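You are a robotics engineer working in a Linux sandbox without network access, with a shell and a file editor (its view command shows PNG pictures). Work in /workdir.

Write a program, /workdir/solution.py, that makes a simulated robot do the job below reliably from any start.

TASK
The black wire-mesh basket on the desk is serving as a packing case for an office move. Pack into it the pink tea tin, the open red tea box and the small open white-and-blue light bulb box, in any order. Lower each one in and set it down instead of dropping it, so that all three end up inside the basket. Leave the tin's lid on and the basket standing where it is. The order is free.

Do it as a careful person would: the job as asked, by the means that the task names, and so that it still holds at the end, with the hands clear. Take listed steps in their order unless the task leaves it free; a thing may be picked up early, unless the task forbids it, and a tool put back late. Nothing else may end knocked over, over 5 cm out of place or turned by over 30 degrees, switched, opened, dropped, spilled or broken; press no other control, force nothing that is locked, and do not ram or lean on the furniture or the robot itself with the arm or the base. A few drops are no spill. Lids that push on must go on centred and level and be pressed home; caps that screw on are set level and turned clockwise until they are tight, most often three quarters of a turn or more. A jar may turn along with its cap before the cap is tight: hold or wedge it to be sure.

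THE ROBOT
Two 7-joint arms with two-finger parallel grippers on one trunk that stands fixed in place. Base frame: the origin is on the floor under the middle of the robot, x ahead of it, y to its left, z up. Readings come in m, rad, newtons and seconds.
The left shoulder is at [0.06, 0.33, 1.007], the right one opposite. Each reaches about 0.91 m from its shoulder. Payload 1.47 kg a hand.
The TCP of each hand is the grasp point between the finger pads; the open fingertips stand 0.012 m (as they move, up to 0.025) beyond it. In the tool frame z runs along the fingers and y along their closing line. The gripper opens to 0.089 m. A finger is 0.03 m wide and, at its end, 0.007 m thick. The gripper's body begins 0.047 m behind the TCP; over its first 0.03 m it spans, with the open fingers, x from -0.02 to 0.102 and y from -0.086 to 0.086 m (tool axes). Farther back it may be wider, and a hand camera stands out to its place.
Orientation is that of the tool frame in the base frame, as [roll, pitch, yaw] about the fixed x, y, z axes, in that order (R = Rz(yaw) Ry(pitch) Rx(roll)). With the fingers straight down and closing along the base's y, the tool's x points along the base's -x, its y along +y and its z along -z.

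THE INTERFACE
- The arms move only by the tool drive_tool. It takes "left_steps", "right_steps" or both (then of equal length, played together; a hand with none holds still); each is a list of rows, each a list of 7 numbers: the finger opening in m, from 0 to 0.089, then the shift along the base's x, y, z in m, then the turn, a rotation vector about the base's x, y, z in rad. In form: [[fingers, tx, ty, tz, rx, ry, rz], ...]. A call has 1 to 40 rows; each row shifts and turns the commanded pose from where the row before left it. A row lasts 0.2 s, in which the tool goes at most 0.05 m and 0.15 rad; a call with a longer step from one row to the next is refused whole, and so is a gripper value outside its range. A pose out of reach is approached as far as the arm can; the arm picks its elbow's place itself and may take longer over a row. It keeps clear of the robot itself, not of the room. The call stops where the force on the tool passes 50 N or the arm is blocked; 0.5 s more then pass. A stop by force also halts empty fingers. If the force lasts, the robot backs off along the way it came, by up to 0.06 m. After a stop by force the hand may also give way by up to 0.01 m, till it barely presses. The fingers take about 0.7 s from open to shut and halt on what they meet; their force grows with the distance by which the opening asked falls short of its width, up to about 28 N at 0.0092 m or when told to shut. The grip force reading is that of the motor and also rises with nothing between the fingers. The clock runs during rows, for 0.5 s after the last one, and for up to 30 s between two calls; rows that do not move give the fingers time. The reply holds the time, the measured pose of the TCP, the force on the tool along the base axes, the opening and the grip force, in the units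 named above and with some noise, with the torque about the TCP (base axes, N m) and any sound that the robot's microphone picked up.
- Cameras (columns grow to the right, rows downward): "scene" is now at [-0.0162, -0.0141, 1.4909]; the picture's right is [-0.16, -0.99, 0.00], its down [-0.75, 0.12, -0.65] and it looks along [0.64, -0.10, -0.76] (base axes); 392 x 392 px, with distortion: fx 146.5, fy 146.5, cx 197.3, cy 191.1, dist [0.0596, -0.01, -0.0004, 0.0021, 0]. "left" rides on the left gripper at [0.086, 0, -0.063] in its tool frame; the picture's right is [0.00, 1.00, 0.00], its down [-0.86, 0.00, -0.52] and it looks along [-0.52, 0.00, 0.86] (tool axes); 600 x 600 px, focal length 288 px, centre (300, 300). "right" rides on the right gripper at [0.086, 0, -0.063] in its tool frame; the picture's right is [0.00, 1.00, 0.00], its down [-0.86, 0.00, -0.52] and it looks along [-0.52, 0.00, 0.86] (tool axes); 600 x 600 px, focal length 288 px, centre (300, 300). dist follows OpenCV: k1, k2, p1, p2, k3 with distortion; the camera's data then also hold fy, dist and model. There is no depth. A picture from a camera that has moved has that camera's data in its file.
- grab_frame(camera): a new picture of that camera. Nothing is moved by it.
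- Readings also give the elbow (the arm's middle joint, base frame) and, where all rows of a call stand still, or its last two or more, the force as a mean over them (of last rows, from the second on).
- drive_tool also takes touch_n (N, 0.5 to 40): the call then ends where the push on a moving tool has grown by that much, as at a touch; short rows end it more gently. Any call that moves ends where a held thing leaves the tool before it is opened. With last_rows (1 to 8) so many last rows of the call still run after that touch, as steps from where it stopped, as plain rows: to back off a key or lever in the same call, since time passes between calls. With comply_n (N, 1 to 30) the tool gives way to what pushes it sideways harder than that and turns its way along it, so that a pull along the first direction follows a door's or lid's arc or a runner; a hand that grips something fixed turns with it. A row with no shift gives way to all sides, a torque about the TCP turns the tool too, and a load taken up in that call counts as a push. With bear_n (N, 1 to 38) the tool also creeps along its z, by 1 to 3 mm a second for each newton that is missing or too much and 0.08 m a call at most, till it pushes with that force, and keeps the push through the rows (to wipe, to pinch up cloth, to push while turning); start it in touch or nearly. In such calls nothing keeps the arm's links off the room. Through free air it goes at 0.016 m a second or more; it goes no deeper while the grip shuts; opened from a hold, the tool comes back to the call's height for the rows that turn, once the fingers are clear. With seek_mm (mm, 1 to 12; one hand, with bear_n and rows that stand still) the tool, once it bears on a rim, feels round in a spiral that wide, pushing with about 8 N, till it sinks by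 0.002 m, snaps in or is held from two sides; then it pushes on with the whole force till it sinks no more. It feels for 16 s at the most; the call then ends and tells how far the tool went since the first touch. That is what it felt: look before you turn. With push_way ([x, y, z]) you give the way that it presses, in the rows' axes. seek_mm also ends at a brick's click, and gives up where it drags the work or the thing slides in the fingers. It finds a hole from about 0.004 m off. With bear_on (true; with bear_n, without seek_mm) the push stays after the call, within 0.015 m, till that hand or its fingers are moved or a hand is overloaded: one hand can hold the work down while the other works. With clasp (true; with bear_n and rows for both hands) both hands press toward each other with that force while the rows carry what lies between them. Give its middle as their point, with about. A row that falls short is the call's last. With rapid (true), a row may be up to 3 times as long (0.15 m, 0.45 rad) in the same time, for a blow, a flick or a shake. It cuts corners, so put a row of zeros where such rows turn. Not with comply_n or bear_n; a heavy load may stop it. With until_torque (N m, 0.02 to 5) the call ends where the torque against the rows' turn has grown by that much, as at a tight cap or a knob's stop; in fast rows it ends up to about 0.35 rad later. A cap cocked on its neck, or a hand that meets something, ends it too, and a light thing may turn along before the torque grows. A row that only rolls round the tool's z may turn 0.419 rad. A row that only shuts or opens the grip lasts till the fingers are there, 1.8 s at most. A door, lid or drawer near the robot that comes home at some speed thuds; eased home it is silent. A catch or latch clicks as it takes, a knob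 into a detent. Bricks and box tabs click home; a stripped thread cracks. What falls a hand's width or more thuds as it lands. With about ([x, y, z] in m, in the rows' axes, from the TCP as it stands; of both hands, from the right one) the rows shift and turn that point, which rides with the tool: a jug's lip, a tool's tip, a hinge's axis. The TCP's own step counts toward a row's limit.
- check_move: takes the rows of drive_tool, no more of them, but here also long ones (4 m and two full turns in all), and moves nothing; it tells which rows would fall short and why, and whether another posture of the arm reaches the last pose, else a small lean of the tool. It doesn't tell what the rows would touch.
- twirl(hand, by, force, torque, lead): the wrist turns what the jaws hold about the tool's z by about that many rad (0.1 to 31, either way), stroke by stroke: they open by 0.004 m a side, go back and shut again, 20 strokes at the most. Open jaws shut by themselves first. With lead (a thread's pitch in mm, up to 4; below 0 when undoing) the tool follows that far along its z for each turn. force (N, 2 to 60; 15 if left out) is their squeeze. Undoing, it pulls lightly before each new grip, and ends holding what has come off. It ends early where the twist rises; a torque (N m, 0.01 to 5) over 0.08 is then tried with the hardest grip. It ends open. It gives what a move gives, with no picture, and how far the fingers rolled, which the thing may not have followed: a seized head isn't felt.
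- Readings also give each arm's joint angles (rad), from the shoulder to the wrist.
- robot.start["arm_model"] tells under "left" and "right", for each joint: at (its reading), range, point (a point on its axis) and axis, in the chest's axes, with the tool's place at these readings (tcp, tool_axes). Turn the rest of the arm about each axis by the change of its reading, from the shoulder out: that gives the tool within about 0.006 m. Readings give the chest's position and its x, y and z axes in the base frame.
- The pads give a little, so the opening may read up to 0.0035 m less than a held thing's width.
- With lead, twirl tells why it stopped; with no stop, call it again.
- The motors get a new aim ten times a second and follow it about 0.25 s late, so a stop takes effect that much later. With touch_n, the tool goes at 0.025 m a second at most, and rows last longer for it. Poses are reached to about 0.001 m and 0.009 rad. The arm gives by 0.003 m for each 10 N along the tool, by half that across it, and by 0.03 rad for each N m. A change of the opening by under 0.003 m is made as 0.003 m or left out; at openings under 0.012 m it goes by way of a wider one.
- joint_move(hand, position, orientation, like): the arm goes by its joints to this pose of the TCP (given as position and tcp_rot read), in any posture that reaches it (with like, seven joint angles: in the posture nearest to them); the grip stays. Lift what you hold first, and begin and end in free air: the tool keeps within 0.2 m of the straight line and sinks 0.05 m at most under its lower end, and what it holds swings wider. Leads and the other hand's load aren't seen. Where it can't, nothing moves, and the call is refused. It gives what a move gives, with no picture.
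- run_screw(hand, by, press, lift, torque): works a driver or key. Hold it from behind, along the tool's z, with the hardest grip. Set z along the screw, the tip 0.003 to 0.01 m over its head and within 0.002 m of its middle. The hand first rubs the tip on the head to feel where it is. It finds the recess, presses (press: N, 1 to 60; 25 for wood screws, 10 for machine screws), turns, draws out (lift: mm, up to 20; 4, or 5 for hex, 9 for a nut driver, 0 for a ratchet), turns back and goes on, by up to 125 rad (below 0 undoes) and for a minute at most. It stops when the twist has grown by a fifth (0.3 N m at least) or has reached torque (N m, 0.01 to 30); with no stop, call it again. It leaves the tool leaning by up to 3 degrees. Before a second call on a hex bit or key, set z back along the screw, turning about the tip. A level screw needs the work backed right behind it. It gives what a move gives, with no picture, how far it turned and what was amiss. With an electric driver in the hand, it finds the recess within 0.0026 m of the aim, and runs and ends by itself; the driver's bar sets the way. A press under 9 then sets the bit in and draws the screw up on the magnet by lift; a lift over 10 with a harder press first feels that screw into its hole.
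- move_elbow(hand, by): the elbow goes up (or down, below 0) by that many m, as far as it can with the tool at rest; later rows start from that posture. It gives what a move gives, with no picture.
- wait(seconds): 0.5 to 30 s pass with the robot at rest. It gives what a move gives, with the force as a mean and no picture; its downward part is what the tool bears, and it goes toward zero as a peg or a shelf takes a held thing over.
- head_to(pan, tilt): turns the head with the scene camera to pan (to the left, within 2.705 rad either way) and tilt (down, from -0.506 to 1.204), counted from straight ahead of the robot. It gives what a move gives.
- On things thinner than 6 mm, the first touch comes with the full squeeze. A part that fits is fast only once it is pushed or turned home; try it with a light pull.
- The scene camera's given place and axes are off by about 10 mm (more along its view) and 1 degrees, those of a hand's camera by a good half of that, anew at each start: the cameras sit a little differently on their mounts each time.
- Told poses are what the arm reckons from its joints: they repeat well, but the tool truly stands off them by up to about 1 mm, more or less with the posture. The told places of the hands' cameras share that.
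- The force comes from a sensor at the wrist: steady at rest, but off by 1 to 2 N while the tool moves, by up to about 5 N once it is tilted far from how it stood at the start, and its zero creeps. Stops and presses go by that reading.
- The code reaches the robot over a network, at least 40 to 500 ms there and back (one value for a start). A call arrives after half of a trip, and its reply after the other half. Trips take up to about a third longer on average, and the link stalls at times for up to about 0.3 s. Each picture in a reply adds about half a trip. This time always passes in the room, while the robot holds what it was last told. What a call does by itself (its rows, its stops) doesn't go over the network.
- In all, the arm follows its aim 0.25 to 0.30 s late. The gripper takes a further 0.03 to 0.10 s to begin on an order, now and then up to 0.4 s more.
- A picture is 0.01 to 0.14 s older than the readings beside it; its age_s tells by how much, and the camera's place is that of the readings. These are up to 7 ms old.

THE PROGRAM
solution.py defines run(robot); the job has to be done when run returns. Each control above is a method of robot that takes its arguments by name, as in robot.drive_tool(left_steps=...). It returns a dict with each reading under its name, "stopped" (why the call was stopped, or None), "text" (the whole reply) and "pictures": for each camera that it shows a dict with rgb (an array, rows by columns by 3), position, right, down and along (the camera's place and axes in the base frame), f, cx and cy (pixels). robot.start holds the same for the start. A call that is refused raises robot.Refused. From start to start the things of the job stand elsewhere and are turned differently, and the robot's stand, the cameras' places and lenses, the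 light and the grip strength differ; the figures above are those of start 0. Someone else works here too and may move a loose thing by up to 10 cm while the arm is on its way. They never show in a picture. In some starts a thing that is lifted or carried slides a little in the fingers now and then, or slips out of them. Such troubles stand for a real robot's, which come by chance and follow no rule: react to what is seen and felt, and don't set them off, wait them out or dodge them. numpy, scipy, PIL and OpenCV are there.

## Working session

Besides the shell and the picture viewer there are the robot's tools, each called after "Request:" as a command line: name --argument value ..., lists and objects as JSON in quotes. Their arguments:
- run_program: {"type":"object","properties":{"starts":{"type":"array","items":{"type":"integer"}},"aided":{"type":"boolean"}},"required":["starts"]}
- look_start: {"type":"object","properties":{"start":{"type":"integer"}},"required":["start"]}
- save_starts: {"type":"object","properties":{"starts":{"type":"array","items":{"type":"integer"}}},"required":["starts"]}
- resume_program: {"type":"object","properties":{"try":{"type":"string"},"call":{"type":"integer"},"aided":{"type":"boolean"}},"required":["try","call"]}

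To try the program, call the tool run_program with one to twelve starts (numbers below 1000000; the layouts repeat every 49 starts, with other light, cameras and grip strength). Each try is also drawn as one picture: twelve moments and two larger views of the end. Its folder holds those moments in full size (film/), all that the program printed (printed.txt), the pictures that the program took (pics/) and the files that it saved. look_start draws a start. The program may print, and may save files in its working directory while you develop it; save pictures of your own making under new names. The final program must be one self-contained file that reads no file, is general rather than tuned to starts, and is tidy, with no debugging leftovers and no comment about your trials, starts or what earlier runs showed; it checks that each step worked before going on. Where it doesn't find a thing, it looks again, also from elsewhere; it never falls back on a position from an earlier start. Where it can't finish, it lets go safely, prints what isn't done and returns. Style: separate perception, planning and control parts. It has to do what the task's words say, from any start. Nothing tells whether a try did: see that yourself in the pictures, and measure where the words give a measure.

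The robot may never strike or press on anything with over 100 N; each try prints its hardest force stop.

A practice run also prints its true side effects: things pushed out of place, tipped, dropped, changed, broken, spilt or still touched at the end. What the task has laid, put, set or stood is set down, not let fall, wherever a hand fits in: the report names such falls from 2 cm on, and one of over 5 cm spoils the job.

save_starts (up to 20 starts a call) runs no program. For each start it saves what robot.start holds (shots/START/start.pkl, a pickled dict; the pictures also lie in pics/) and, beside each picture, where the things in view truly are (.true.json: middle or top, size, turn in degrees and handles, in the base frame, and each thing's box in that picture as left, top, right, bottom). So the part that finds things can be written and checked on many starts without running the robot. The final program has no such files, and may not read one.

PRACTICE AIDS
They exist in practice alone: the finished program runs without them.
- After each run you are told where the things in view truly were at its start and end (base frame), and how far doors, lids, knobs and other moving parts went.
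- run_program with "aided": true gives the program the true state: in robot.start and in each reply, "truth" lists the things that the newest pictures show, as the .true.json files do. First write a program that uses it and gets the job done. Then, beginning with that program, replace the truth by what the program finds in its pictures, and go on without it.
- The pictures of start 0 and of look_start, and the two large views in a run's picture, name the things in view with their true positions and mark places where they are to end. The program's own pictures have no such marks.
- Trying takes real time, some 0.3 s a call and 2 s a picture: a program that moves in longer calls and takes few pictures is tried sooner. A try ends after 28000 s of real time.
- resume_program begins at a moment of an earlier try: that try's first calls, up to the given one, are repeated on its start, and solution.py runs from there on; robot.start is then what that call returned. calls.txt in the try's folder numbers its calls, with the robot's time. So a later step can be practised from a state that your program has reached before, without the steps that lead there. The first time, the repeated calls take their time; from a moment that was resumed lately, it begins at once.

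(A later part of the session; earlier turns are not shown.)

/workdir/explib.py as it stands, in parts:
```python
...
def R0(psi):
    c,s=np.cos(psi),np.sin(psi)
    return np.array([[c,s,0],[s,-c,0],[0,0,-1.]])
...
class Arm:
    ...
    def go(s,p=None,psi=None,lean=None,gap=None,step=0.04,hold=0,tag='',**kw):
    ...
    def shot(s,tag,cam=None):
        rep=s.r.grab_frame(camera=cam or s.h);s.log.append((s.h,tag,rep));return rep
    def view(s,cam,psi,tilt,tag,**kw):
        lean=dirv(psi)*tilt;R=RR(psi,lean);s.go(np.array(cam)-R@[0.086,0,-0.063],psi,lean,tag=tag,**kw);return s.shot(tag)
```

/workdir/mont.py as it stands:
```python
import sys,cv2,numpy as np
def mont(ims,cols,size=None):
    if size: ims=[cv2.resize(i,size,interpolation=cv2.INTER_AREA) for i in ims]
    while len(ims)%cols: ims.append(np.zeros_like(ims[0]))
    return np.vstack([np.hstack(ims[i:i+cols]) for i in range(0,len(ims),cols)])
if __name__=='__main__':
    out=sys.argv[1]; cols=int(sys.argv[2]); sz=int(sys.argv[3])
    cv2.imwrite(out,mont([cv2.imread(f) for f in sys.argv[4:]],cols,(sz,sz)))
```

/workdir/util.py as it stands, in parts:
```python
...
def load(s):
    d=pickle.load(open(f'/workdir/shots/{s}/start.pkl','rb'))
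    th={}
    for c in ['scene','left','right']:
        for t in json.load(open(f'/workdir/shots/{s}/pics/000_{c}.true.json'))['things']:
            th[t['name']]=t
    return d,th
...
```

View /workdir/viz/a.png

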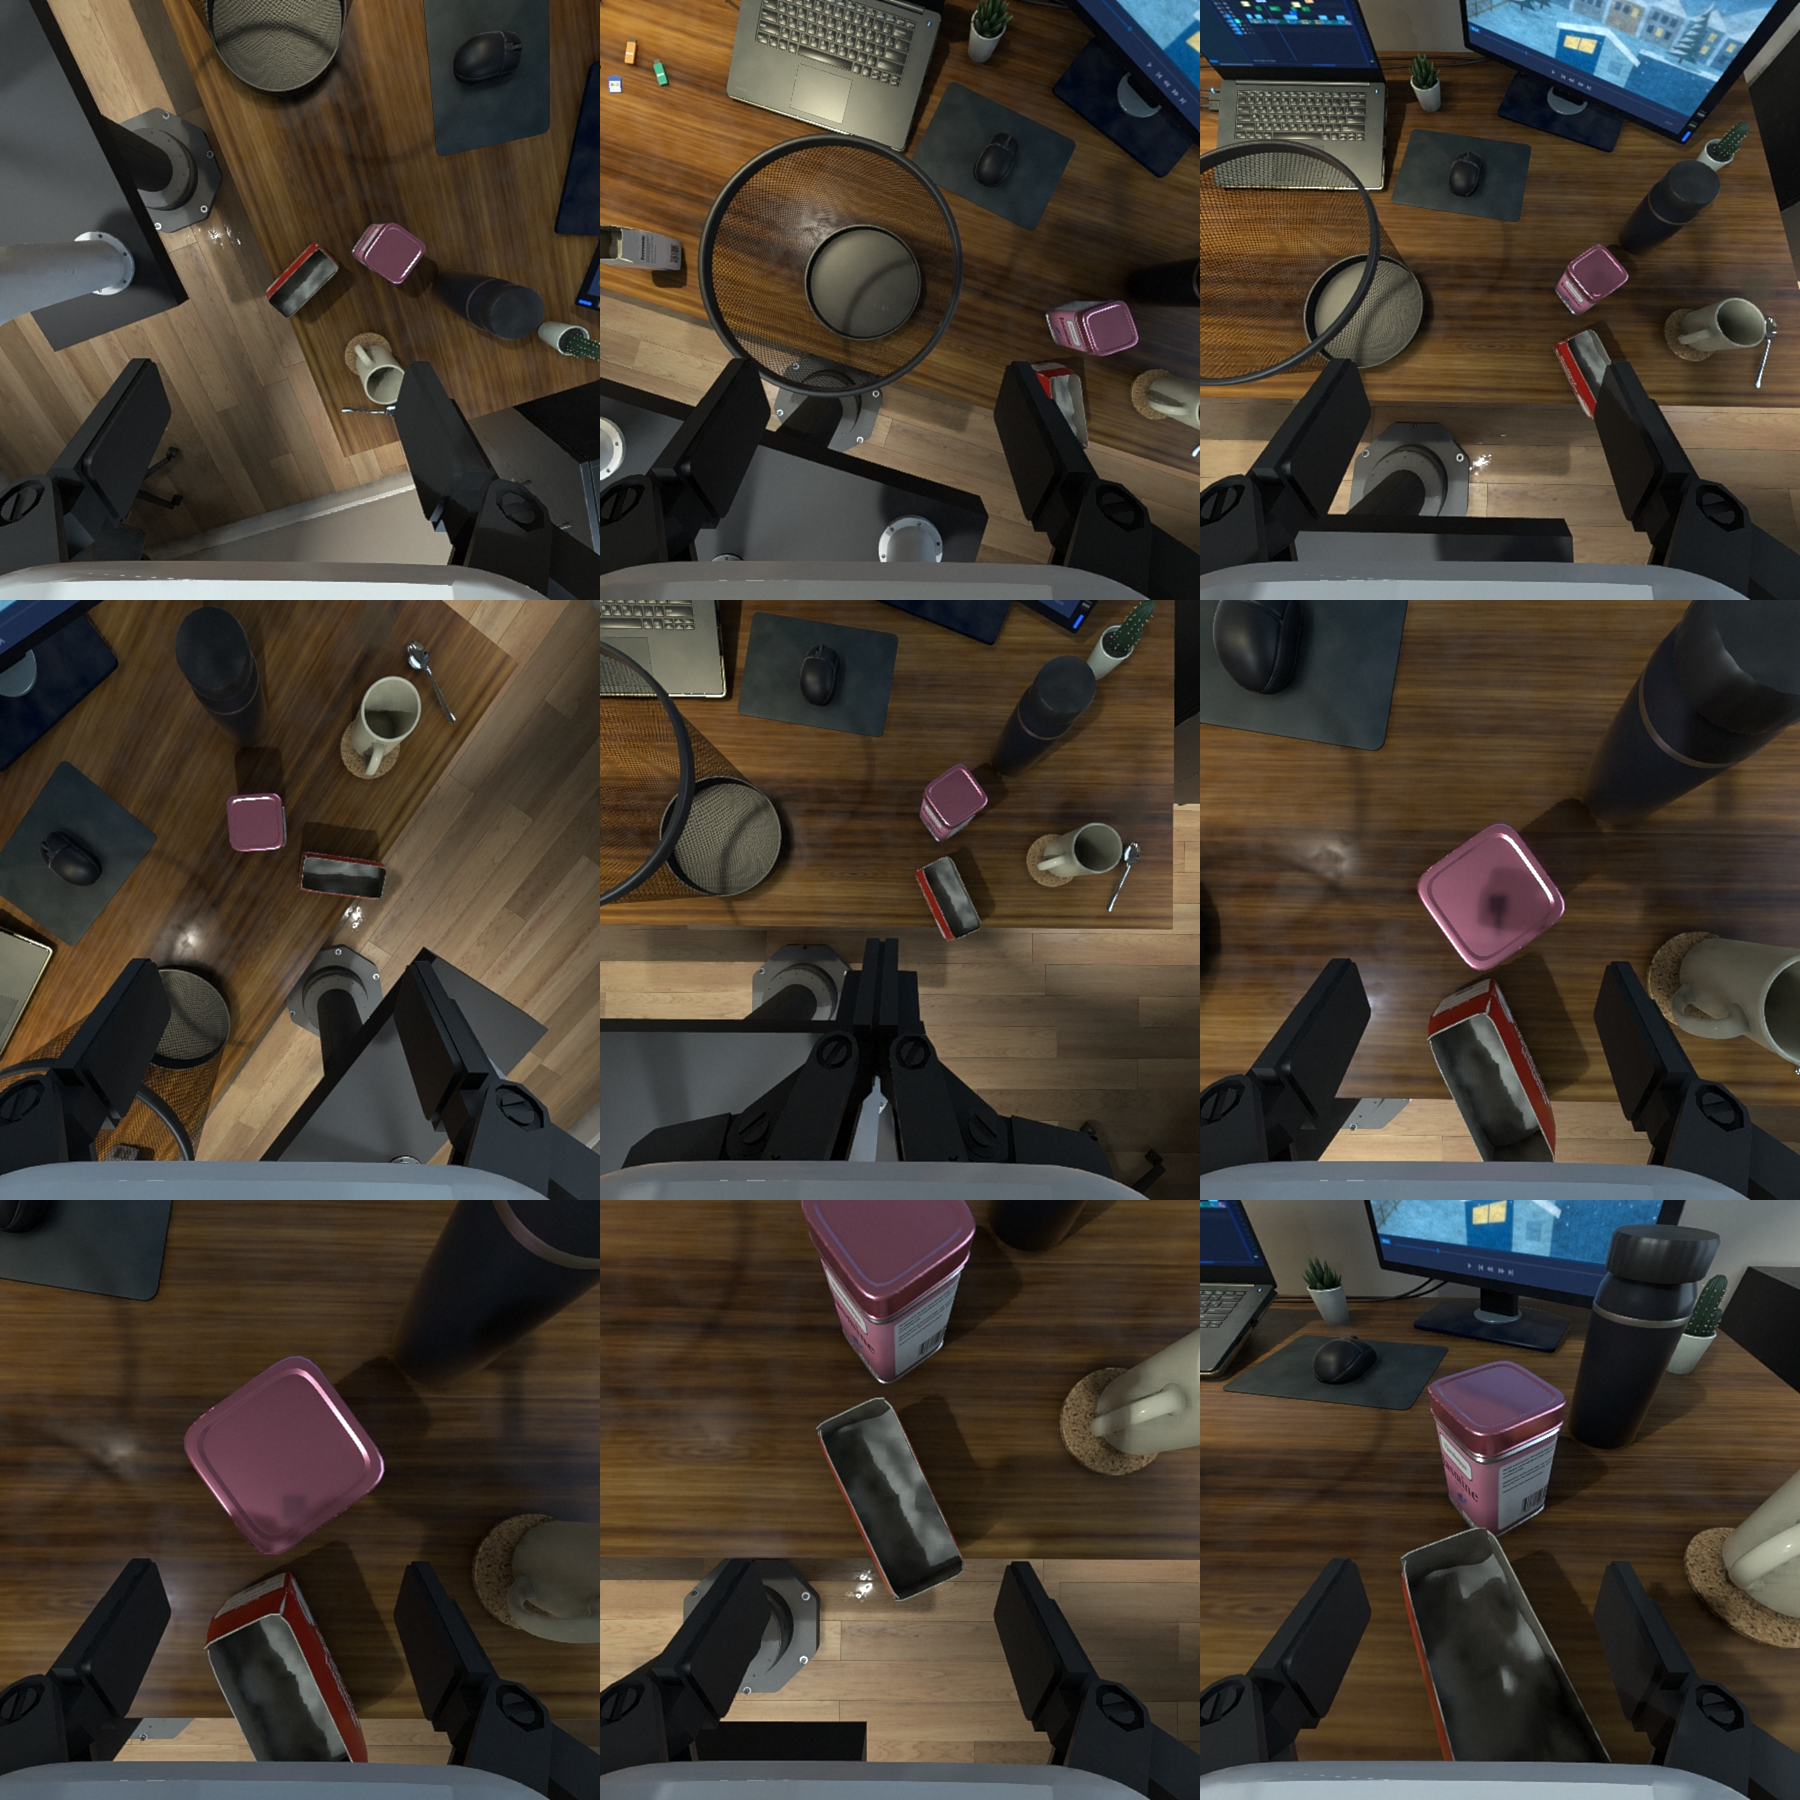

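```bash
cd /workdir; python3 mont.py viz/a.png 3 520 $(ls runs/003_start0/pics/*left.png | sed -n '3,8p')
```

```text
(no output)
```

View /workdir/viz/a.png

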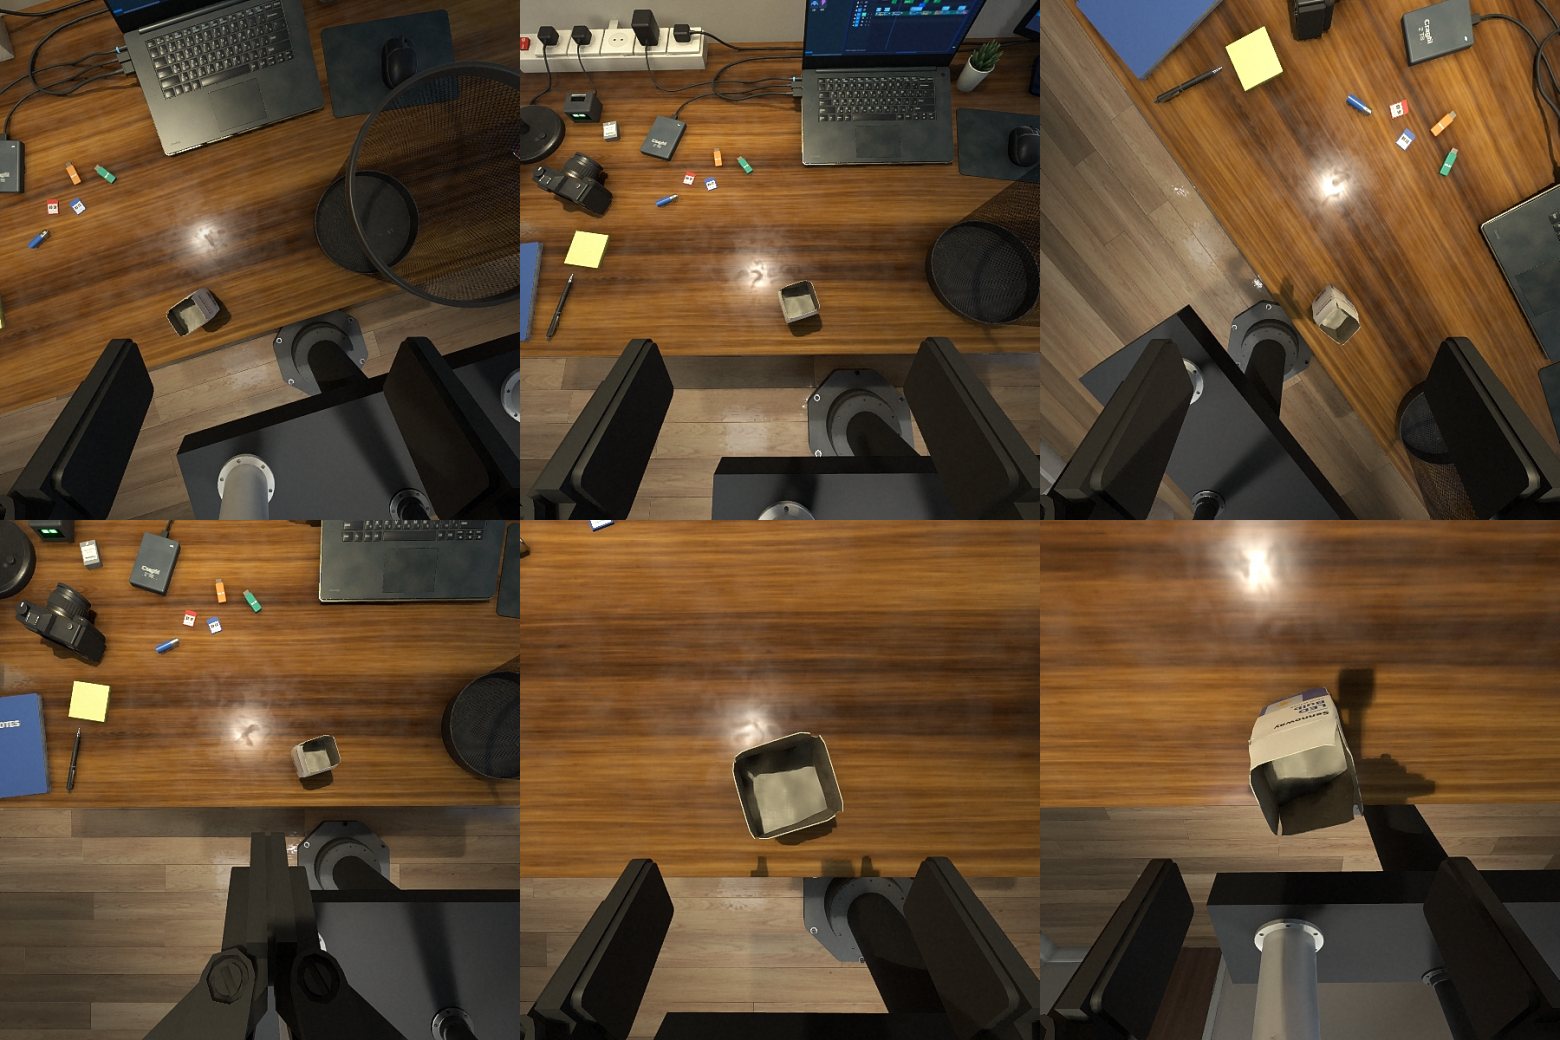

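```bash
cd /workdir; cat > cal.py <<'E'
import numpy as np, cv2, pickle, time, itertools
from scipy.spatial.transform import Rotation as Rot
from scipy.optimize import least_squares
DESK=0.75
class View:
    def __init__(s,pic,mount=None):
        s.rgb=pic['rgb'];s.f=pic['f'];s.c=np.array([pic['cx'],pic['cy']])-0.5
        s.R0=np.stack([pic['right'],pic['down'],pic['along']],1);s.p0=np.array(pic['position']);s.set(np.zeros(6) if mount is None else mount)
    def set(s,m):
        s.R=s.R0@Rot.from_rotvec(m[3:]).as_matrix();s.p=s.p0+s.R0@m[:3]
    def proj(s,P):
        q=(P-s.p)@s.R;return s.c+s.f*q[...,:2]/np.maximum(q[...,2:],1e-3)
    def rays(s,uv):
        d=np.concatenate([(uv-s.c)/s.f,np.ones(uv.shape[:-1]+(1,))],-1)@s.R.T;return d/np.linalg.norm(d,axis=-1,keepdims=True)
    def plane(s,uv,z=DESK):
        d=s.rays(uv);return s.p+d*((z-s.p[2])/np.minimum(d[...,2:],-1e-3))
    def rect(s,x0,x1,y0,y1,res,z=DESK,img=None):
        X,Y=np.meshgrid(np.arange(x0,x1,res),np.arange(y0,y1,res),indexing='ij')
        uv=s.proj(np.stack([X,Y,np.full_like(X,z)],-1)).astype(np.float32)
        return cv2.remap(s.rgb if img is None else img,uv[...,0],uv[...,1],cv2.INTER_LINEAR)
def calib(views,verbose=True):
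    res=0.002;x0,y0=0.3,-1.0
    m=np.zeros(6)
    free=np.full((600,600),255,np.uint8);free[520:]=0;cv2.fillPoly(free,[np.array([[0,440],[120,335],[205,335],[205,600],[0,600]]),np.array([[600,440],[480,335],[375,335],[375,600],[600,600]])],0)
    for it,search in enumerate((25,5)):
        G=[];M=[]
        for v in views:
            v.set(m)
            g=np.log(cv2.cvtColor(v.rgb,cv2.COLOR_RGB2GRAY).astype(np.float32)+8)
            g=v.rect(x0,1.15,y0,1.0,res,img=g);G.append(cv2.GaussianBlur(g,(0,0),0.8)-cv2.GaussianBlur(g,(0,0),5))
            M.append(cv2.erode(v.rect(x0,1.15,y0,1.0,res,img=free),np.ones((21,21),np.uint8),borderValue=0)==255)
        pairs=[]
        for i,j in itertools.combinations(range(len(views)),2):
            both=(M[i]&M[j]).astype(np.uint8)
            pts=cv2.goodFeaturesToTrack(G[i],150,0.002,8,mask=both,blockSize=9)
            A=[];B=[];h=9
            for c,r in ([] if pts is None else pts[:,0].astype(int)):
                if min(r,c)<h+search or r+h+search>=G[j].shape[0] or c+h+search>=G[j].shape[1]:continue
                S=cv2.matchTemplate(G[j][r-h-search:r+h+search+1,c-h-search:c+h+search+1],G[i][r-h:r+h+1,c-h:c+h+1],cv2.TM_CCOEFF_NORMED)
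                a,b=np.unravel_index(S.argmax(),S.shape)
                if S[a,b]<0.75 or min(a,b)==0 or max(a,b)==2*search:continue
                da=(S[a-1,b]-S[a+1,b])/2/(S[a-1,b]+S[a+1,b]-2*S[a,b]);db=(S[a,b-1]-S[a,b+1])/2/(S[a,b-1]+S[a,b+1]-2*S[a,b])
                A.append([x0+r*res,y0+c*res,DESK]);B.append([x0+(r+a+da-search)*res,y0+(c+b+db-search)*res,DESK])
            if A:pairs.append((views[i],views[j],views[i].proj(np.array(A)),views[j].proj(np.array(B))))
        def resid(m,plane=True):
            for v in views:v.set(m)
            E=[];P=[]
            for a,b,ua,ub in pairs:
                pa,pb=a.plane(ua),b.plane(ub)
                base=b.p-a.p;n=np.cross(base,pa-a.p)[:,:2];n/=np.linalg.norm(n,axis=1,keepdims=True)
                d=(pb-pa)[:,:2];E.append((d*n).sum(1));P.append(d[:,0]*n[:,1]-d[:,1]*n[:,0])
            return np.concatenate(E+P+[m[:3]/0.008*0.0005,m[3:]/0.012*0.0005])
        for sc in ((0.01,0.003,0.001) if it==0 else (0.0005,)):
            r=least_squares(resid,m,loss='cauchy',f_scale=sc,x_scale=0.01);m=r.x
        e=resid(m)[:-6].reshape(2,-1)
        if verbose:print(it,np.round(m[:3]*1000,1),np.round(np.degrees(m[3:]),2),e.shape[1],(np.abs(e)<0.001).mean(1),np.median(np.abs(e),1)*1000,[len(p[2]) for p in pairs])
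    return m
if __name__=='__main__':
    log=pickle.load(open('runs/003_start0/log.pkl','rb'))
    from util import load
    d,th=load(0)
    for h in ('left','right'):
        V={t:View(r['pictures'][h]) for hh,t,r in log if hh==h and h in r.get('pictures',{})}
        V['s']=View(d['pictures'][h])
        for sub in (['v1','v2','v3','v4'],['s','v1','v2','v3','v4'],['s','v2','v3','v4'],['s','v1','v3'],['s','v3']):
            t=time.time();print(h,sub);calib([V[k] for k in sub]);print(time.time()-t)
E
python3 cal.py
```

```text
left ['v1', 'v2', 'v3', 'v4']
0 [-2.1 -3.8 17.7] [-0.21 -0.32  0.35] 621 [0.66666667 0.33172303] [0.51173674 1.60294125] [102, 122, 92, 114, 92, 99]
1 [-2.4 -3.7 17.4] [-0.2  -0.29  0.35] 509 [0.75834971 0.46365422] [0.41574828 1.13658874] [94, 115, 81, 40, 82, 97]
0.6151657104492188
left ['s', 'v1', 'v2', 'v3', 'v4']
0 [-2.1 -3.2 18.8] [-0.19 -0.34  0.41] 787 [0.61245235 0.31639136] [0.69280729 1.9104863 ] [76, 36, 19, 35, 102, 122, 92, 114, 92, 99]
1 [-2.3 -2.9 18.8] [-0.16 -0.33  0.42] 635 [0.73385827 0.42204724] [0.51740367 1.33272592] [69, 12, 9, 29, 95, 114, 85, 39, 81, 102]
0.7955951690673828
left ['s', 'v2', 'v3', 'v4']
0 [-2.7 -2.9 19.1] [-0.2  -0.33  0.27] 395 [0.54936709 0.20253165] [0.76375038 3.65858639] [36, 19, 35, 114, 92, 99]
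1 [-2.8 -2.8 19.2] [-0.2  -0.3   0.27] 272 [0.74264706 0.29044118] [0.53630222 1.5342692 ] [10, 8, 30, 40, 83, 101]
0.554304838180542
left ['s', 'v1', 'v3']
0 [-1.8 -3.8 19.1] [-0.23 -0.38  0.44] 217 [0.66359447 0.52073733] [0.52409131 0.9130097 ] [76, 19, 122]
1 [-2.1 -3.5 19. ] [-0.21 -0.36  0.45] 194 [0.7628866 0.6185567] [0.35708459 0.69538819] [72, 9, 113]
0.34650087356567383
left ['s', 'v3']
0 [140.3  32.7 492.5] [  8.6    4.32 -34.08] 19 [0.26315789 0.36842105] [2.66112146 3.345238  ] [19]
1 [-4.3 -1.1  1.1] [ 0.07 -0.77 -0.01] 1 [1. 1.] [0.00095531 0.00694517] [1]
0.2511425018310547
right ['v1', 'v2', 'v3', 'v4']
0 [ 6.3 -0.5 -0.6] [-0.12  0.12 -0.54] 580 [0.50172414 0.23793103] [0.98113429 3.97474335] [82, 123, 108, 100, 58, 109]
1 [ 5.8 -0.1 -0.6] [-0.08  0.16 -0.53] 387 [0.6124031  0.35917313] [0.66764219 1.83689635] [72, 94, 79, 32, 43, 67]
0.5712690353393555
right ['s', 'v1', 'v2', 'v3', 'v4']
0 [ 6.4  1.3 -0.3] [ 0.07  0.11 -0.53] 866 [0.43648961 0.23903002] [1.33187777 4.04516225] [70, 77, 75, 64, 82, 123, 108, 100, 58, 109]
1 [ 5.9  1.5 -0.2] [ 0.08  0.15 -0.52] 589 [0.58234295 0.3565365 ] [0.78832375 1.75438389] [43, 57, 54, 46, 68, 94, 82, 31, 44, 70]
0.7850196361541748
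right ['s', 'v2', 'v3', 'v4']
0 [ 6.1  0.7 -2.1] [ 0.05  0.14 -0.68] 483 [0.39544513 0.2173913 ] [1.38074587 5.60307159] [77, 75, 64, 100, 58, 109]
1 [ 6.7  1.6 -0.3] [ 0.1   0.09 -0.61] 299 [0.52842809 0.33110368] [0.90991552 1.98799766] [57, 53, 47, 29, 43, 70]
0.552398681640625
right ['s', 'v1', 'v3']
0 [5.3 1.6 0.7] [ 0.07  0.19 -0.31] 268 [0.42910448 0.23507463] [1.29518227 3.11112925] [70, 75, 123]
1 [ 4.8  2.2 -0.2] [ 0.11  0.23 -0.43] 204 [0.57843137 0.3627451 ] [0.73342077 1.32415707] [49, 52, 103]
0.34468913078308105
right ['s', 'v3']
0 [-3.  1. 19.] [ 0.21  0.84 -3.52] 75 [0.42666667 0.25333333] [1.55331697 2.61803725] [75]
1 [3.6 0.8 9.9] [ 0.13  0.32 -1.93] 53 [0.62264151 0.39622642] [0.7159733  1.58298981] [53]
0.1854257583618164
```

```bash
cd /workdir; cat > exp2.py <<'E'
def run(robot):
    log=[];L=Arm(robot,'left',log);R=Arm(robot,'right',log)
    T={t['name']:t for t in robot.start['truth']}
    def tr(A,tag,cam=None):
        r=A.shot(tag,cam);print('   ',[(t['name'],t['centre'],t['yaw'],t['tilt']) for t in r['truth'] if t['name'] in list(T)+['lid']])
    def wt(A):
        r=robot.wait(seconds=1.0);print('   wait',r[A.h+'_wrist_force'],r[A.h+'_wrist_torque'],r[A.h+'_finger_gap'],r[A.h+'_gripper_force'])
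    R.go([0.36,-0.40,1.2],1.0,[0.,0],tag='out')
    L.go([0.33,0.33,1.24],-0.5,[0.,0],tag='out')
    B=np.array(T['waste paper basket']['centre'])
    c=np.array(T['tea tin']['centre']);ps=np.radians(36)
    R.go([c[0],c[1],1.0],ps,tag='above');R.go([c[0],c[1],0.90],tag='above');wt(R)
    for dz in (0.005,0.018,0.030,0.042):
        R.go([c[0],c[1],0.866-dz],ps,[0,0],gap=0.089,step=0.01,touch_n=6,tag='down %.3f'%dz)
        R.go(gap=0.0,hold=3,tag='close');tr(R,'closed')
        R.go([c[0],c[1],0.866-dz+0.03],step=0.01,tag='lift');wt(R);tr(R,'lifted')
        if dz>0.04:break
        R.go([c[0],c[1],0.866-dz-0.005],step=0.005,touch_n=3,tag='put')
        R.go(gap=0.089,hold=3,tag='open')
    R.go([c[0]-0.05,c[1]+0.03,1.16],tag='up');tr(R,'up')
    R.go([B[0],B[1]-0.035,1.16],np.pi/2,tag='over');tr(R,'over');tr(R,'over','scene')
    R.go([B[0],B[1]-0.035,0.87],step=0.02,tag='in',touch_n=4);tr(R,'in')
    R.go([B[0],B[1]-0.035,0.80],step=0.004,tag='floor',touch_n=3);wt(R);tr(R,'floor');tr(R,'floor','scene')
    R.go(gap=0.089,hold=3,tag='open');R.go(R.p+[0,0,0.25],step=0.02,tag='out');tr(R,'out')
    R.go([0.40,-0.42,1.15],0.4,tag='back')
    c=np.array(T['light bulb box']['centre']);ps=np.radians(17)
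    L.go([c[0],c[1],0.92],ps,tag='above');wt(L)
    for dz in (0.005,0.025):
        L.go([c[0],c[1],0.868-dz],ps,[0,0],gap=0.089,step=0.01,touch_n=6,tag='down %.3f'%dz)
        for g in (0.066,0.060,0.056,0.052,0.0):L.go(gap=g,hold=2,tag='close %.3f'%g)
        tr(L,'closed')
        L.go([c[0],c[1],0.868-dz+0.03],step=0.01,tag='lift');wt(L);tr(L,'lifted')
        if dz>0.02:break
        L.go([c[0],c[1],0.868-dz-0.005],step=0.005,touch_n=3,tag='put')
        L.go(gap=0.089,hold=3,tag='open')
    L.go([c[0],c[1],1.17],tag='up');tr(L,'up')
    L.go([B[0],B[1]+0.052,1.165],-np.pi/2,tag='over');tr(L,'over')
    L.go([B[0],B[1]+0.052,0.88],step=0.02,tag='in',touch_n=4);tr(L,'in')
    L.go([B[0],B[1]+0.052,0.80],step=0.004,tag='floor',touch_n=3);wt(L);tr(L,'floor');tr(L,'floor','scene')
    L.go(gap=0.08,hold=3,tag='open');L.go(L.p+[0,0,0.27],step=0.02,tag='out');tr(L,'out')
    L.go([0.33,0.33,1.24],-0.5,[0.,0],tag='out')
    c=np.array(T['tea box']['centre']);ps=np.radians(25)
    R.go([c[0],c[1],0.90],ps,tag='above');wt(R)
    R.go([c[0],c[1],0.803],ps,[0,0],gap=0.089,step=0.01,touch_n=6,tag='down')
    for g in (0.070,0.064,0.060,0.056,0.0):R.go(gap=g,hold=2,tag='close %.3f'%g)
    tr(R,'closed')
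    R.go([c[0],c[1],1.13],tag='up');wt(R);tr(R,'up')
    R.go([B[0],B[1]-0.01,1.13],np.pi/2,tag='over');tr(R,'over')
    R.go([B[0],B[1]-0.01,0.96],step=0.02,tag='in',touch_n=4);tr(R,'in')
    R.go([B[0],B[1]-0.01,0.90],step=0.004,tag='floor',touch_n=3);wt(R);tr(R,'floor')
    R.go(gap=0.085,hold=3,tag='open');R.go(R.p+[0,0,0.2],step=0.02,tag='out');tr(R,'out')
    R.view([B[0],B[1],1.25],0.4,0.55,'final')
    pickle.dump(log,open('log.pkl','wb'))
E
cat explib.py exp2.py > solution.py
```

```text
(no output)
```

Request:
run_program --starts '[0]' --aided true

```text
start 0: the program ran to its end; ended at 194 s after 112 calls; force stops 0; side effects: none; picture: runs/004_start0/film.png
truly, at the start (base frame, m): tea tin middle [0.581, -0.492, 0.806], turned -144.0 degrees; waste paper basket middle [0.534, -0.084, 0.895], turned 32.0 degrees; tea box middle [0.425, -0.493, 0.789], turned -155.0 degrees; light bulb box middle [0.468, 0.305, 0.809], turned 107.0 degrees
truly, at the end (base frame, m): tea tin middle [0.526, -0.12, 0.81], turned -93.0 degrees; waste paper basket middle [0.529, -0.083, 0.895], turned 29.0 degrees; tea box middle [0.534, -0.094, 0.909], turned -90.0 degrees; light bulb box middle [0.519, 0.35, 0.809], turned 109.0 degrees; lid middle [0.526, -0.12, 0.861], turned -93.0 degrees
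truly, parts that move: night mode button slides from 0 (shut) to 1 (open) mm: -0 at the start, -0 to -0 on the way, -0 at the end; monitor power button slides from 0 (shut) to 1 (open) mm: -0 at the start, -0 to -0 on the way, -0 at the end; menu mouse button slides from 0 (shut) to 1 (open) mm: -0 at the start, -0 to -0 on the way, -0 at the end; monitor screen turns from 0 (shut) to 20 (open) degrees: -0.1 at the start, -0.1 to -0.1 on the way, -0.1 at the end; main mouse button slides from 0 (shut) to 1 (open) mm: -0 at the start, -0 to -0 on the way, -0 at the end; scroll wheel turns from 0 (shut) to 360 (open) degrees: -0 at the start, -0 to -0 on the way, -0 at the end; right arrow key slides from 0 (shut) to 1 (open) mm: -0 at the start, -0 to -0 on the way, -0 at the end; down arrow key slides from 0 (shut) to 1 (open) mm: -0 at the start, -0 to -0 on the way, -0 at the end
, 0), ('tea box', [0.425, -0.494, 0.789], -155.0, 0), ('light bulb box', [0.519, 0.35, 0.809], 109.0, 0), ('lid', [0.526, -0.12, 0.861], -93.0, 0)]
up right t 167.9 err [-0.0004  0.0007 -0.0009] psi -0.001 lean [-0.001 -0.   ] F [0.2, 0.1, -1.7] gap 0.0648 26.5 stop None []
   wait [-0.1, 0.0, -1.5] [0.0, -0.01, 0.0] 0.0648 25.9
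    [('tea tin', [0.526, -0.12, 0.81], -93.0, 0), ('waste paper basket', [0.529, -0.083, 0.895], 29.0, 0), ('tea box', [0.425, -0.492, 1.114], -155.0, 0), ('light bulb box', [0.519, 0.35, 0.809], 109.0, 0)]
over right t 172.6 err [-0.0001 -0.0004  0.0014] psi 0.003 lean [0.005 0.002] F [-0.8, -0.1, -1.0] gap 0.0648 26.2 stop None []
    [('tea tin', [0.526, -0.12, 0.81], -93.0, 0), ('waste paper basket', [0.529, -0.083, 0.895], 29.0, 0), ('tea box', [0.534, -0.094, 1.115], -90.0, 0), ('light bulb box', [0.519, 0.35, 0.809], 109.0, 0), ('lid', [0.526, -0.12, 0.861], -93.0, 0)]
in right t 180.3 err [-0.0003 -0.0006 -0.0008] psi 0.0 lean [-0.001 -0.   ] F [0.1, 0.0, -1.2] gap 0.0644 25.7 stop None []
    [('tea tin', [0.526, -0.12, 0.81], -93.0, 0), ('waste paper basket', [0.529, -0.083, 0.895], 29.0, 0), ('tea box', [0.534, -0.094, 0.944], -90.0, 0), ('light bulb box', [0.519, 0.35, 0.809], 109.0, 0), ('lid', [0.526, -0.12, 0.861], -93.0, 0)]
floor right t 183.2 err [-0.0003 -0.0006  0.0242] psi 0.0 lean [-0.002 -0.002] F [-0.3, -0.2, 0.4] gap 0.0644 25.5 stop stopped in row 11 (right hand): the force on the tool changed by as much as was asked; the commanded pose now lies on the row's line, as far along as the tool got []
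   wait [0.1, -0.1, 0.3] [0.03, 0.05, 0.01] 0.0644 26.1
    [('tea tin', [0.526, -0.12, 0.81], -93.0, 0), ('waste paper basket', [0.529, -0.083, 0.895], 29.0, 0), ('tea box', [0.533, -0.094, 0.909], -90.0, 0), ('light bulb box', [0.519, 0.35, 0.809], 109.0, 0), ('lid', [0.526, -0.12, 0.861], -93.0, 0)]
open right t 186.9 err [ 0.     -0.0001  0.    ] psi -0.0 lean [0.002 0.002] F [0.0, -0.2, 0.1] gap 0.0848 0.1 stop None []
out right t 189.7 err [ 0.0002 -0.0003 -0.0007] psi -0.001 lean [-0.002 -0.001] F [0.1, 0.4, -0.1] gap 0.0848 0.0 stop None []
    [('tea tin', [0.526, -0.12, 0.81], -93.0, 0), ('waste paper basket', [0.529, -0.083, 0.895], 29.0, 0), ('tea box', [0.534, -0.094, 0.909], -90.0, 0), ('light bulb box', [0.519, 0.35, 0.809], 109.0, 0), ('lid', [0.526, -0.12, 0.861], -93.0, 0)]
final right t 193.3 err [0.0007 0.001  0.0006] psi 0.002 lean [-0.001  0.003] F [0.4, -0.3, 0.2] gap 0.0848 0.0 stop None []
```

```bash
cd /workdir; sed -e 's/psi .* F / F /; s/stop None \[\]//; s/stopped in row/ROW/; s/: the force on the tool changed.*/ TOUCH/; s/waste paper //; s/light bulb box/bulb/' runs/004_start0/printed.txt | cut -c1-250 | head -95
```

```text
out right t 4.0 err [-0.0003 -0.0008 -0.001 ]  F [0.1, 0.1, -0.1] gap 0.0888 0.0 
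out left t 8.9 err [ 0.0005  0.0002 -0.0007]  F [-0.4, 0.1, -0.1] gap 0.0888 0.2 
above right t 11.3 err [ 0.0002 -0.0001 -0.0001]  F [0.2, 0.2, -0.4] gap 0.0888 0.0 
above right t 12.6 err [-0.0008 -0.0008  0.0003]  F [0.1, 0.2, 0.2] gap 0.0888 0.0 
   wait [0.1, 0.3, 0.1] [-0.03, 0.01, -0.01] 0.0888 0.1
down 0.005 right t 16.4 err [0.0007 0.0007 0.    ]  F [-0.1, 0.0, 0.2] gap 0.0888 0.1 
close right t 18.3 err [ 0.0001 -0.0001  0.0006]  F [-0.5, 0.2, 2.6] gap 0.0816 27.7 
    [('tea tin', [0.581, -0.492, 0.806], -144.0, 0), ('basket', [0.534, -0.084, 0.895], 32.0, 0), ('tea box', [0.425, -0.493, 0.789], -155.0, 0), ('bulb', [0.468, 0.305, 0.809], 107.0, 0), ('lid', [0.581, -0.492, 0.857], -144.0, 0)]
lift right t 19.7 err [-0.0007  0.0002 -0.0007]  F [0.0, 0.0, -2.6] gap 0.0816 27.8 
   wait [0.0, -0.1, -2.6] [0.02, -0.01, 0.0] 0.0816 27.6
    [('tea tin', [0.58, -0.492, 0.835], -144.0, 0), ('basket', [0.534, -0.084, 0.895], 32.0, 0), ('tea box', [0.425, -0.493, 0.789], -155.0, 0), ('bulb', [0.468, 0.305, 0.809], 107.0, 0), ('lid', [0.58, -0.492, 0.886], -144.0, 0)]
put right t 23.7 err [-0.0003  0.0002  0.0057]  F [-0.3, 0.1, -2.5] gap 0.0816 28.0 stop ROW 7 (right hand) TOUCH
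open right t 25.4 err [ 0.0001 -0.0001  0.    ]  F [-0.3, 0.0, -0.2] gap 0.0888 0.1 
down 0.018 right t 26.6 err [ 0.0009  0.0005 -0.0002]  F [0.0, -0.1, 0.1] gap 0.0888 0.1 
close right t 28.2 err [-0.0001  0.0001  0.0004]  F [0.1, 0.2, 0.1] gap 0.0812 27.5 
    [('tea tin', [0.58, -0.493, 0.806], -144.0, 0), ('basket', [0.534, -0.084, 0.895], 32.0, 0), ('tea box', [0.425, -0.493, 0.789], -155.0, 0), ('bulb', [0.468, 0.305, 0.809], 107.0, 0), ('lid', [0.58, -0.493, 0.857], -144.0, 0)]
lift right t 29.7 err [ 0.0001  0.     -0.0007]  F [-0.1, 0.2, -2.6] gap 0.0812 27.7 
   wait [0.0, 0.0, -2.6] [0.02, -0.02, 0.0] 0.0812 27.4
    [('tea tin', [0.579, -0.493, 0.836], -144.0, 0), ('basket', [0.534, -0.084, 0.895], 32.0, 0), ('tea box', [0.425, -0.493, 0.789], -155.0, 0), ('bulb', [0.468, 0.305, 0.809], 107.0, 0), ('lid', [0.579, -0.493, 0.886], -144.0, 0)]
put right t 33.7 err [ 0.     -0.0004  0.0052]  F [0.1, -0.3, -2.1] gap 0.0812 27.5 stop ROW 7 (right hand) TOUCH
open right t 35.3 err [ 0.      0.     -0.0001]  F [0.0, -0.1, 0.1] gap 0.0888 0.1 
down 0.030 right t 36.5 err [-0.0002 -0.0005  0.    ]  F [0.0, -0.1, 0.1] gap 0.0888 0.1 
close right t 38.1 err [-0.0002  0.0002  0.0004]  F [-0.8, 0.2, 0.1] gap 0.0808 27.4 
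    [('tea tin', [0.579, -0.493, 0.806], -144.0, 0), ('basket', [0.534, -0.084, 0.895], 32.0, 0), ('tea box', [0.425, -0.493, 0.789], -155.0, 0), ('bulb', [0.468, 0.305, 0.809], 107.0, 0), ('lid', [0.579, -0.493, 0.857], -144.0, 0)]
lift right t 39.6 err [-0.0004  0.0004 -0.0005]  F [0.1, -0.1, -2.8] gap 0.0808 27.4 
   wait [0.0, 0.1, -2.7] [0.01, -0.01, 0.0] 0.0808 27.8
    [('tea tin', [0.579, -0.493, 0.836], -144.0, 0), ('basket', [0.534, -0.084, 0.895], 32.0, 0), ('tea box', [0.425, -0.493, 0.789], -155.0, 0), ('bulb', [0.468, 0.305, 0.809], 107.0, 0), ('lid', [0.579, -0.493, 0.886], -144.0, 0)]
put right t 43.7 err [ 0.0007 -0.0002  0.0052]  F [0.0, 0.1, -2.5] gap 0.0808 27.7 stop ROW 7 (right hand) TOUCH
open right t 45.4 err [0. 0. 0.]  F [-0.1, 0.0, 0.0] gap 0.0888 0.1 
down 0.042 right t 46.5 err [-0.0004 -0.0002 -0.0004]  F [0.1, -0.1, -0.1] gap 0.0888 0.1 
close right t 48.1 err [ 0.0005 -0.0001  0.0025]  F [0.9, 0.0, 2.8] gap 0.084 25.2 
    [('tea tin', [0.58, -0.493, 0.806], -144.0, 0), ('basket', [0.534, -0.084, 0.895], 32.0, 0), ('tea box', [0.425, -0.493, 0.789], -155.0, 0), ('bulb', [0.468, 0.305, 0.809], 107.0, 0), ('lid', [0.58, -0.493, 0.857], -144.0, 0)]
lift right t 49.6 err [-0.0003  0.0001 -0.002 ]  F [-0.1, 0.1, -2.4] gap 0.0828 22.3 
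   wait [-0.2, 0.0, -2.6] [0.0, -0.03, -0.01] 0.0828 22.1
    [('tea tin', [0.58, -0.493, 0.831], -144.0, 0), ('basket', [0.534, -0.084, 0.895], 32.0, 0), ('tea box', [0.425, -0.493, 0.789], -155.0, 0), ('bulb', [0.468, 0.305, 0.809], 107.0, 0), ('lid', [0.58, -0.492, 0.882], -144.0, 0)]
up right t 53.8 err [-0.0005 -0.     -0.0004]  F [-0.1, 0.1, -2.3] gap 0.0828 21.1 
    [('tea tin', [0.53, -0.463, 1.139], -144.0, 0), ('basket', [0.534, -0.084, 0.895], 32.0, 0), ('tea box', [0.425, -0.493, 0.789], -155.0, 0), ('bulb', [0.468, 0.305, 0.809], 107.0, 0), ('lid', [0.53, -0.463, 1.19], -144.0, 0)]
over right t 56.5 err [ 0.0008 -0.0002  0.0004]  F [-0.1, 0.1, -2.8] gap 0.0828 21.5 
    [('tea tin', [0.535, -0.12, 1.139], -90.0, 0), ('basket', [0.534, -0.084, 0.895], 32.0, 0), ('tea box', [0.425, -0.493, 0.789], -155.0, 0), ('bulb', [0.468, 0.305, 0.809], 107.0, 0), ('lid', [0.535, -0.12, 1.19], -90.0, 0)]
    [('tea tin', [0.535, -0.12, 1.139], -90.0, 0), ('basket', [0.534, -0.084, 0.895], 32.0, 0), ('tea box', [0.425, -0.493, 0.789], -155.0, 0), ('bulb', [0.468, 0.305, 0.809], 107.0, 0), ('lid', [0.535, -0.12, 1.189], -90.0, 0)]
in right t 69.2 err [-0.0008 -0.0005 -0.0019]  F [-0.2, -0.2, -2.7] gap 0.0828 26.4 
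    [('tea tin', [0.533, -0.121, 0.847], -90.0, 0), ('basket', [0.534, -0.084, 0.895], 32.0, 0), ('tea box', [0.425, -0.493, 0.789], -155.0, 0), ('bulb', [0.468, 0.305, 0.809], 107.0, 0), ('lid', [0.533, -0.121, 0.898], -90.0, 0)]
floor right t 72.4 err [-0.0011 -0.0002  0.0315]  F [0.0, 0.0, -2.2] gap 0.0828 25.9 stop ROW 12 (right hand) TOUCH
   wait [-0.2, 0.0, -2.5] [0.02, -0.03, 0.01] 0.0828 25.8
    [('tea tin', [0.533, -0.12, 0.811], -90.0, 0), ('basket', [0.534, -0.084, 0.895], 32.0, 0), ('tea box', [0.425, -0.493, 0.789], -155.0, 0), ('bulb', [0.468, 0.305, 0.809], 107.0, 0), ('lid', [0.533, -0.12, 0.861], -90.0, 0)]
    [('tea tin', [0.533, -0.12, 0.811], -90.0, 0), ('basket', [0.534, -0.084, 0.895], 32.0, 0), ('tea box', [0.425, -0.493, 0.789], -155.0, 0), ('bulb', [0.468, 0.305, 0.809], 107.0, 0), ('lid', [0.533, -0.12, 0.861], -90.0, 0)]
open right t 76.0 err [0.0002 0.0001 0.0001]  F [-0.2, 0.0, 0.0] gap 0.0888 0.2 
out right t 79.3 err [-0.0004 -0.0001 -0.0003]  F [0.0, -0.2, -0.3] gap 0.0888 0.2 
    [('tea tin', [0.533, -0.12, 0.81], -90.0, 0), ('basket', [0.534, -0.084, 0.895], 32.0, 0), ('tea box', [0.425, -0.493, 0.789], -155.0, 0), ('bulb', [0.468, 0.305, 0.809], 107.0, 0), ('lid', [0.533, -0.12, 0.861], -90.0, 0)]
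back right t 81.9 err [ 0.0001  0.0001 -0.0006]  F [-0.6, -0.4, -0.6] gap 0.0888 0.0 
above left t 84.3 err [-0.0007  0.0005  0.0004]  F [-0.3, 0.4, 0.4] gap 0.0888 0.0 
   wait [-0.4, 0.1, 0.2] [-0.02, -0.07, -0.01] 0.0888 0.0
down 0.005 left t 88.9 err [ 0.0009 -0.0001 -0.0004]  F [-0.2, -0.1, 0.0] gap 0.0888 0.0 
close 0.066 left t 90.6 err [-0.0001  0.0001 -0.0002]  F [-0.4, -0.1, -0.1] gap 0.066 0.1 
close 0.060 left t 92.1 err [ 0.     -0.0001  0.0001]  F [-0.6, 0.1, 0.0] gap 0.06 0.1 
close 0.056 left t 93.3 err [ 0.      0.     -0.0001]  F [-0.5, 0.1, 0.1] gap 0.056 0.1 
close 0.052 left t 94.8 err [0.     0.     0.0001]  F [-0.4, 0.0, 0.0] gap 0.052 0.0 
close 0.000 left t 96.5 err [ 0.      0.     -0.0001]  F [-0.6, -0.1, -0.1] gap 0.0 22.3 
    [('tea tin', [0.533, -0.12, 0.81], -90.0, 0), ('basket', [0.534, -0.084, 0.895], 32.0, 0), ('tea box', [0.425, -0.493, 0.789], -155.0, 0), ('bulb', [0.519, 0.35, 0.809], 109.0, 0), ('lid', [0.533, -0.12, 0.861], -90.0, 0)]
lift left t 98.1 err [-0.0003 -0.0003  0.0005]  F [-0.4, 0.0, -0.4] gap 0.0 23.0 
   wait [-0.4, 0.0, -0.4] [0.01, -0.07, -0.02] 0.0 22.9
    [('tea tin', [0.533, -0.12, 0.81], -90.0, 0), ('basket', [0.534, -0.084, 0.895], 32.0, 0), ('tea box', [0.425, -0.493, 0.789], -155.0, 0), ('bulb', [0.519, 0.35, 0.809], 109.0, 0), ('lid', [0.533, -0.12, 0.861], -90.0, 0)]
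put left t 102.2 err [-0.0003  0.     -0.0008]  F [-0.3, -0.3, 0.1] gap 0.0 22.6 
open left t 104.2 err [ 0.     -0.0001  0.0001]  F [-0.2, -0.2, -0.2] gap 0.0888 0.1 
down 0.025 left t 105.4 err [ 0.     -0.0001  0.0005]  F [-0.1, 0.1, -0.1] gap 0.0888 0.1 
close 0.066 left t 107.1 err [0.     0.     0.0002]  F [-0.3, 0.2, -0.2] gap 0.066 0.1 
close 0.060 left t 108.6 err [0. 0. 0.]  F [-0.3, 0.1, 0.1] gap 0.06 0.1 
close 0.056 left t 110.0 err [0. 0. 0.]  F [-0.2, 0.2, 0.1] gap 0.056 0.1 
close 0.052 left t 111.3 err [0. 0. 0.]  F [-0.4, 0.2, -0.1] gap 0.052 0.0 
close 0.000 left t 113.0 err [0. 0. 0.]  F [-0.2, 0.0, 0.1] gap 0.0 20.7 
    [('tea tin', [0.533, -0.12, 0.81], -90.0, 0), ('basket', [0.534, -0.084, 0.895], 32.0, 0), ('tea box', [0.425, -0.493, 0.789], -155.0, 0), ('bulb', [0.519, 0.35, 0.809], 109.0, 0), ('lid', [0.533, -0.12, 0.861], -90.0, 0)]
lift left t 114.4 err [-0.0001 -0.0001  0.0001]  F [-0.3, -0.3, -0.2] gap 0.0 20.7 
   wait [-0.4, -0.2, -0.1] [0.02, -0.06, -0.02] 0.0 20.2
    [('tea tin', [0.533, -0.12, 0.81], -90.0, 0), ('basket', [0.534, -0.084, 0.895], 32.0, 0), ('tea box', [0.425, -0.493, 0.789], -155.0, 0), ('bulb', [0.519, 0.35, 0.809], 109.0, 0), ('lid', [0.533, -0.12, 0.861], -90.0, 0)]
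up left t 118.5 err [0.0002 0.     0.    ]  F [-0.4, 0.0, -0.2] gap 0.0 20.9 
    [('tea tin', [0.533, -0.12, 0.81], -90.0, 0), ('basket', [0.534, -0.084, 0.895], 32.0, 0), ('tea box', [0.425, -0.493, 0.789], -155.0, 0), ('bulb', [0.519, 0.35, 0.809], 109.0, 0), ('lid', [0.533, -0.12, 0.861], -90.0, 0)]
over left t 122.4 err [-0.0043  0.0173 -0.0004]  F [-0.3, -0.1, 0.3] gap 0.0 20.4 
    [('tea tin', [0.533, -0.12, 0.81], -90.0, 0), ('basket', [0.534, -0.084, 0.895], 32.0, 0), ('tea box', [0.425, -0.493, 0.789], -155.0, 0), ('bulb', [0.519, 0.35, 0.809], 109.0, 0), ('lid', [0.533, -0.12, 0.861], -90.0, 0)]
in left t 134.7 err [-0.0006 -0.0002 -0.0001]  F [-0.2, 0.2, 0.2] gap 0.0 20.4 
    [('tea tin', [0.533, -0.12, 0.81], -90.0, 0), ('basket', [0.534, -0.084, 0.895], 32.0, 0), ('tea box', [0.425, -0.493, 0.789], -155.0, 0), ('bulb', [0.519, 0.35, 0.809], 109.0, 0), ('lid', [0.533, -0.12, 0.861], -90.0, 0)]
floor left t 139.2 err [ 0.0101 -0.0097  0.0335]  F [-1.0, 0.1, -0.3] gap 0.0 20.8 stop ROW 19 (left hand): the arm was blocked (forearm on something outside); the commanded pose is now the measured one []
   wait [-0.6, -0.1, 0.2] [0.01, -0.1, 0.01] 0.0 20.4
    [('tea tin', [0.53, -0.12, 0.811], -92.0, 0), ('basket', [0.531, -0.083, 0.896], 31.0, 0), ('tea box', [0.425, -0.493, 0.789], -155.0, 0), ('bulb', [0.519, 0.35, 0.809], 109.0, 0), ('lid', [0.529, -0.119, 0.862], -92.0, 0)]
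    [('tea tin', [0.53, -0.12, 0.811], -92.0, 0), ('basket', [0.531, -0.083, 0.896], 31.0, 0), ('tea box', [0.425, -0.493, 0.789], -155.0, 0), ('bulb', [0.519, 0.35, 0.809], 109.0, 0), ('lid', [0.529, -0.119, 0.862], -92.0, 0)]
open left t 143.2 err [0.0002 0.0006 0.    ]  F [0.0, 0.4, 0.0] gap 0.0796 0.1 
out left t 146.7 err [-0.0011  0.0011 -0.001 ]  F [-0.7, 0.1, -0.1] gap 0.0796 0.1 
    [('tea tin', [0.526, -0.12, 0.81], -93.0, 0), ('basket', [0.529, -0.083, 0.895], 29.0, 0), ('tea box', [0.425, -0.493, 0.789], -155.0, 0), ('bulb', [0.519, 0.35, 0.809], 109.0, 0), ('lid', [0.526, -0.12, 0.861], -93.0, 0)]
out left t 149.9 err [-0.0002 -0.0005  0.0004]  F [-0.3, 0.3, -0.3] gap 0.08 0.1 
above right t 152.0 err [ 0.0005  0.0005 -0.0002]  F [0.4, 0.1, 0.3] gap 0.0888 0.2 
   wait [0.0, -0.1, 0.0] [0.03, 0.0, 0.01] 0.0888 0.0
down right t 158.2 err [ 0.0002 -0.001   0.    ]  F [-0.1, -0.1, 0.1] gap 0.0888 0.0 
close 0.070 right t 159.6 err [0.     0.0001 0.0002]  F [0.0, 0.0, 0.2] gap 0.07 0.3 
close 0.064 right t 161.1 err [0.     0.0001 0.0001]  F [-0.1, 0.2, 0.6] gap 0.0656 4.6 
close 0.060 right t 162.6 err [0.     0.     0.0002]  F [-0.1, 0.1, 0.4] gap 0.0652 14.6 
close 0.056 right t 164.0 err [-0.0001  0.0001  0.0003]  F [-0.3, 0.3, 0.3] gap 0.0648 26.0 
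```

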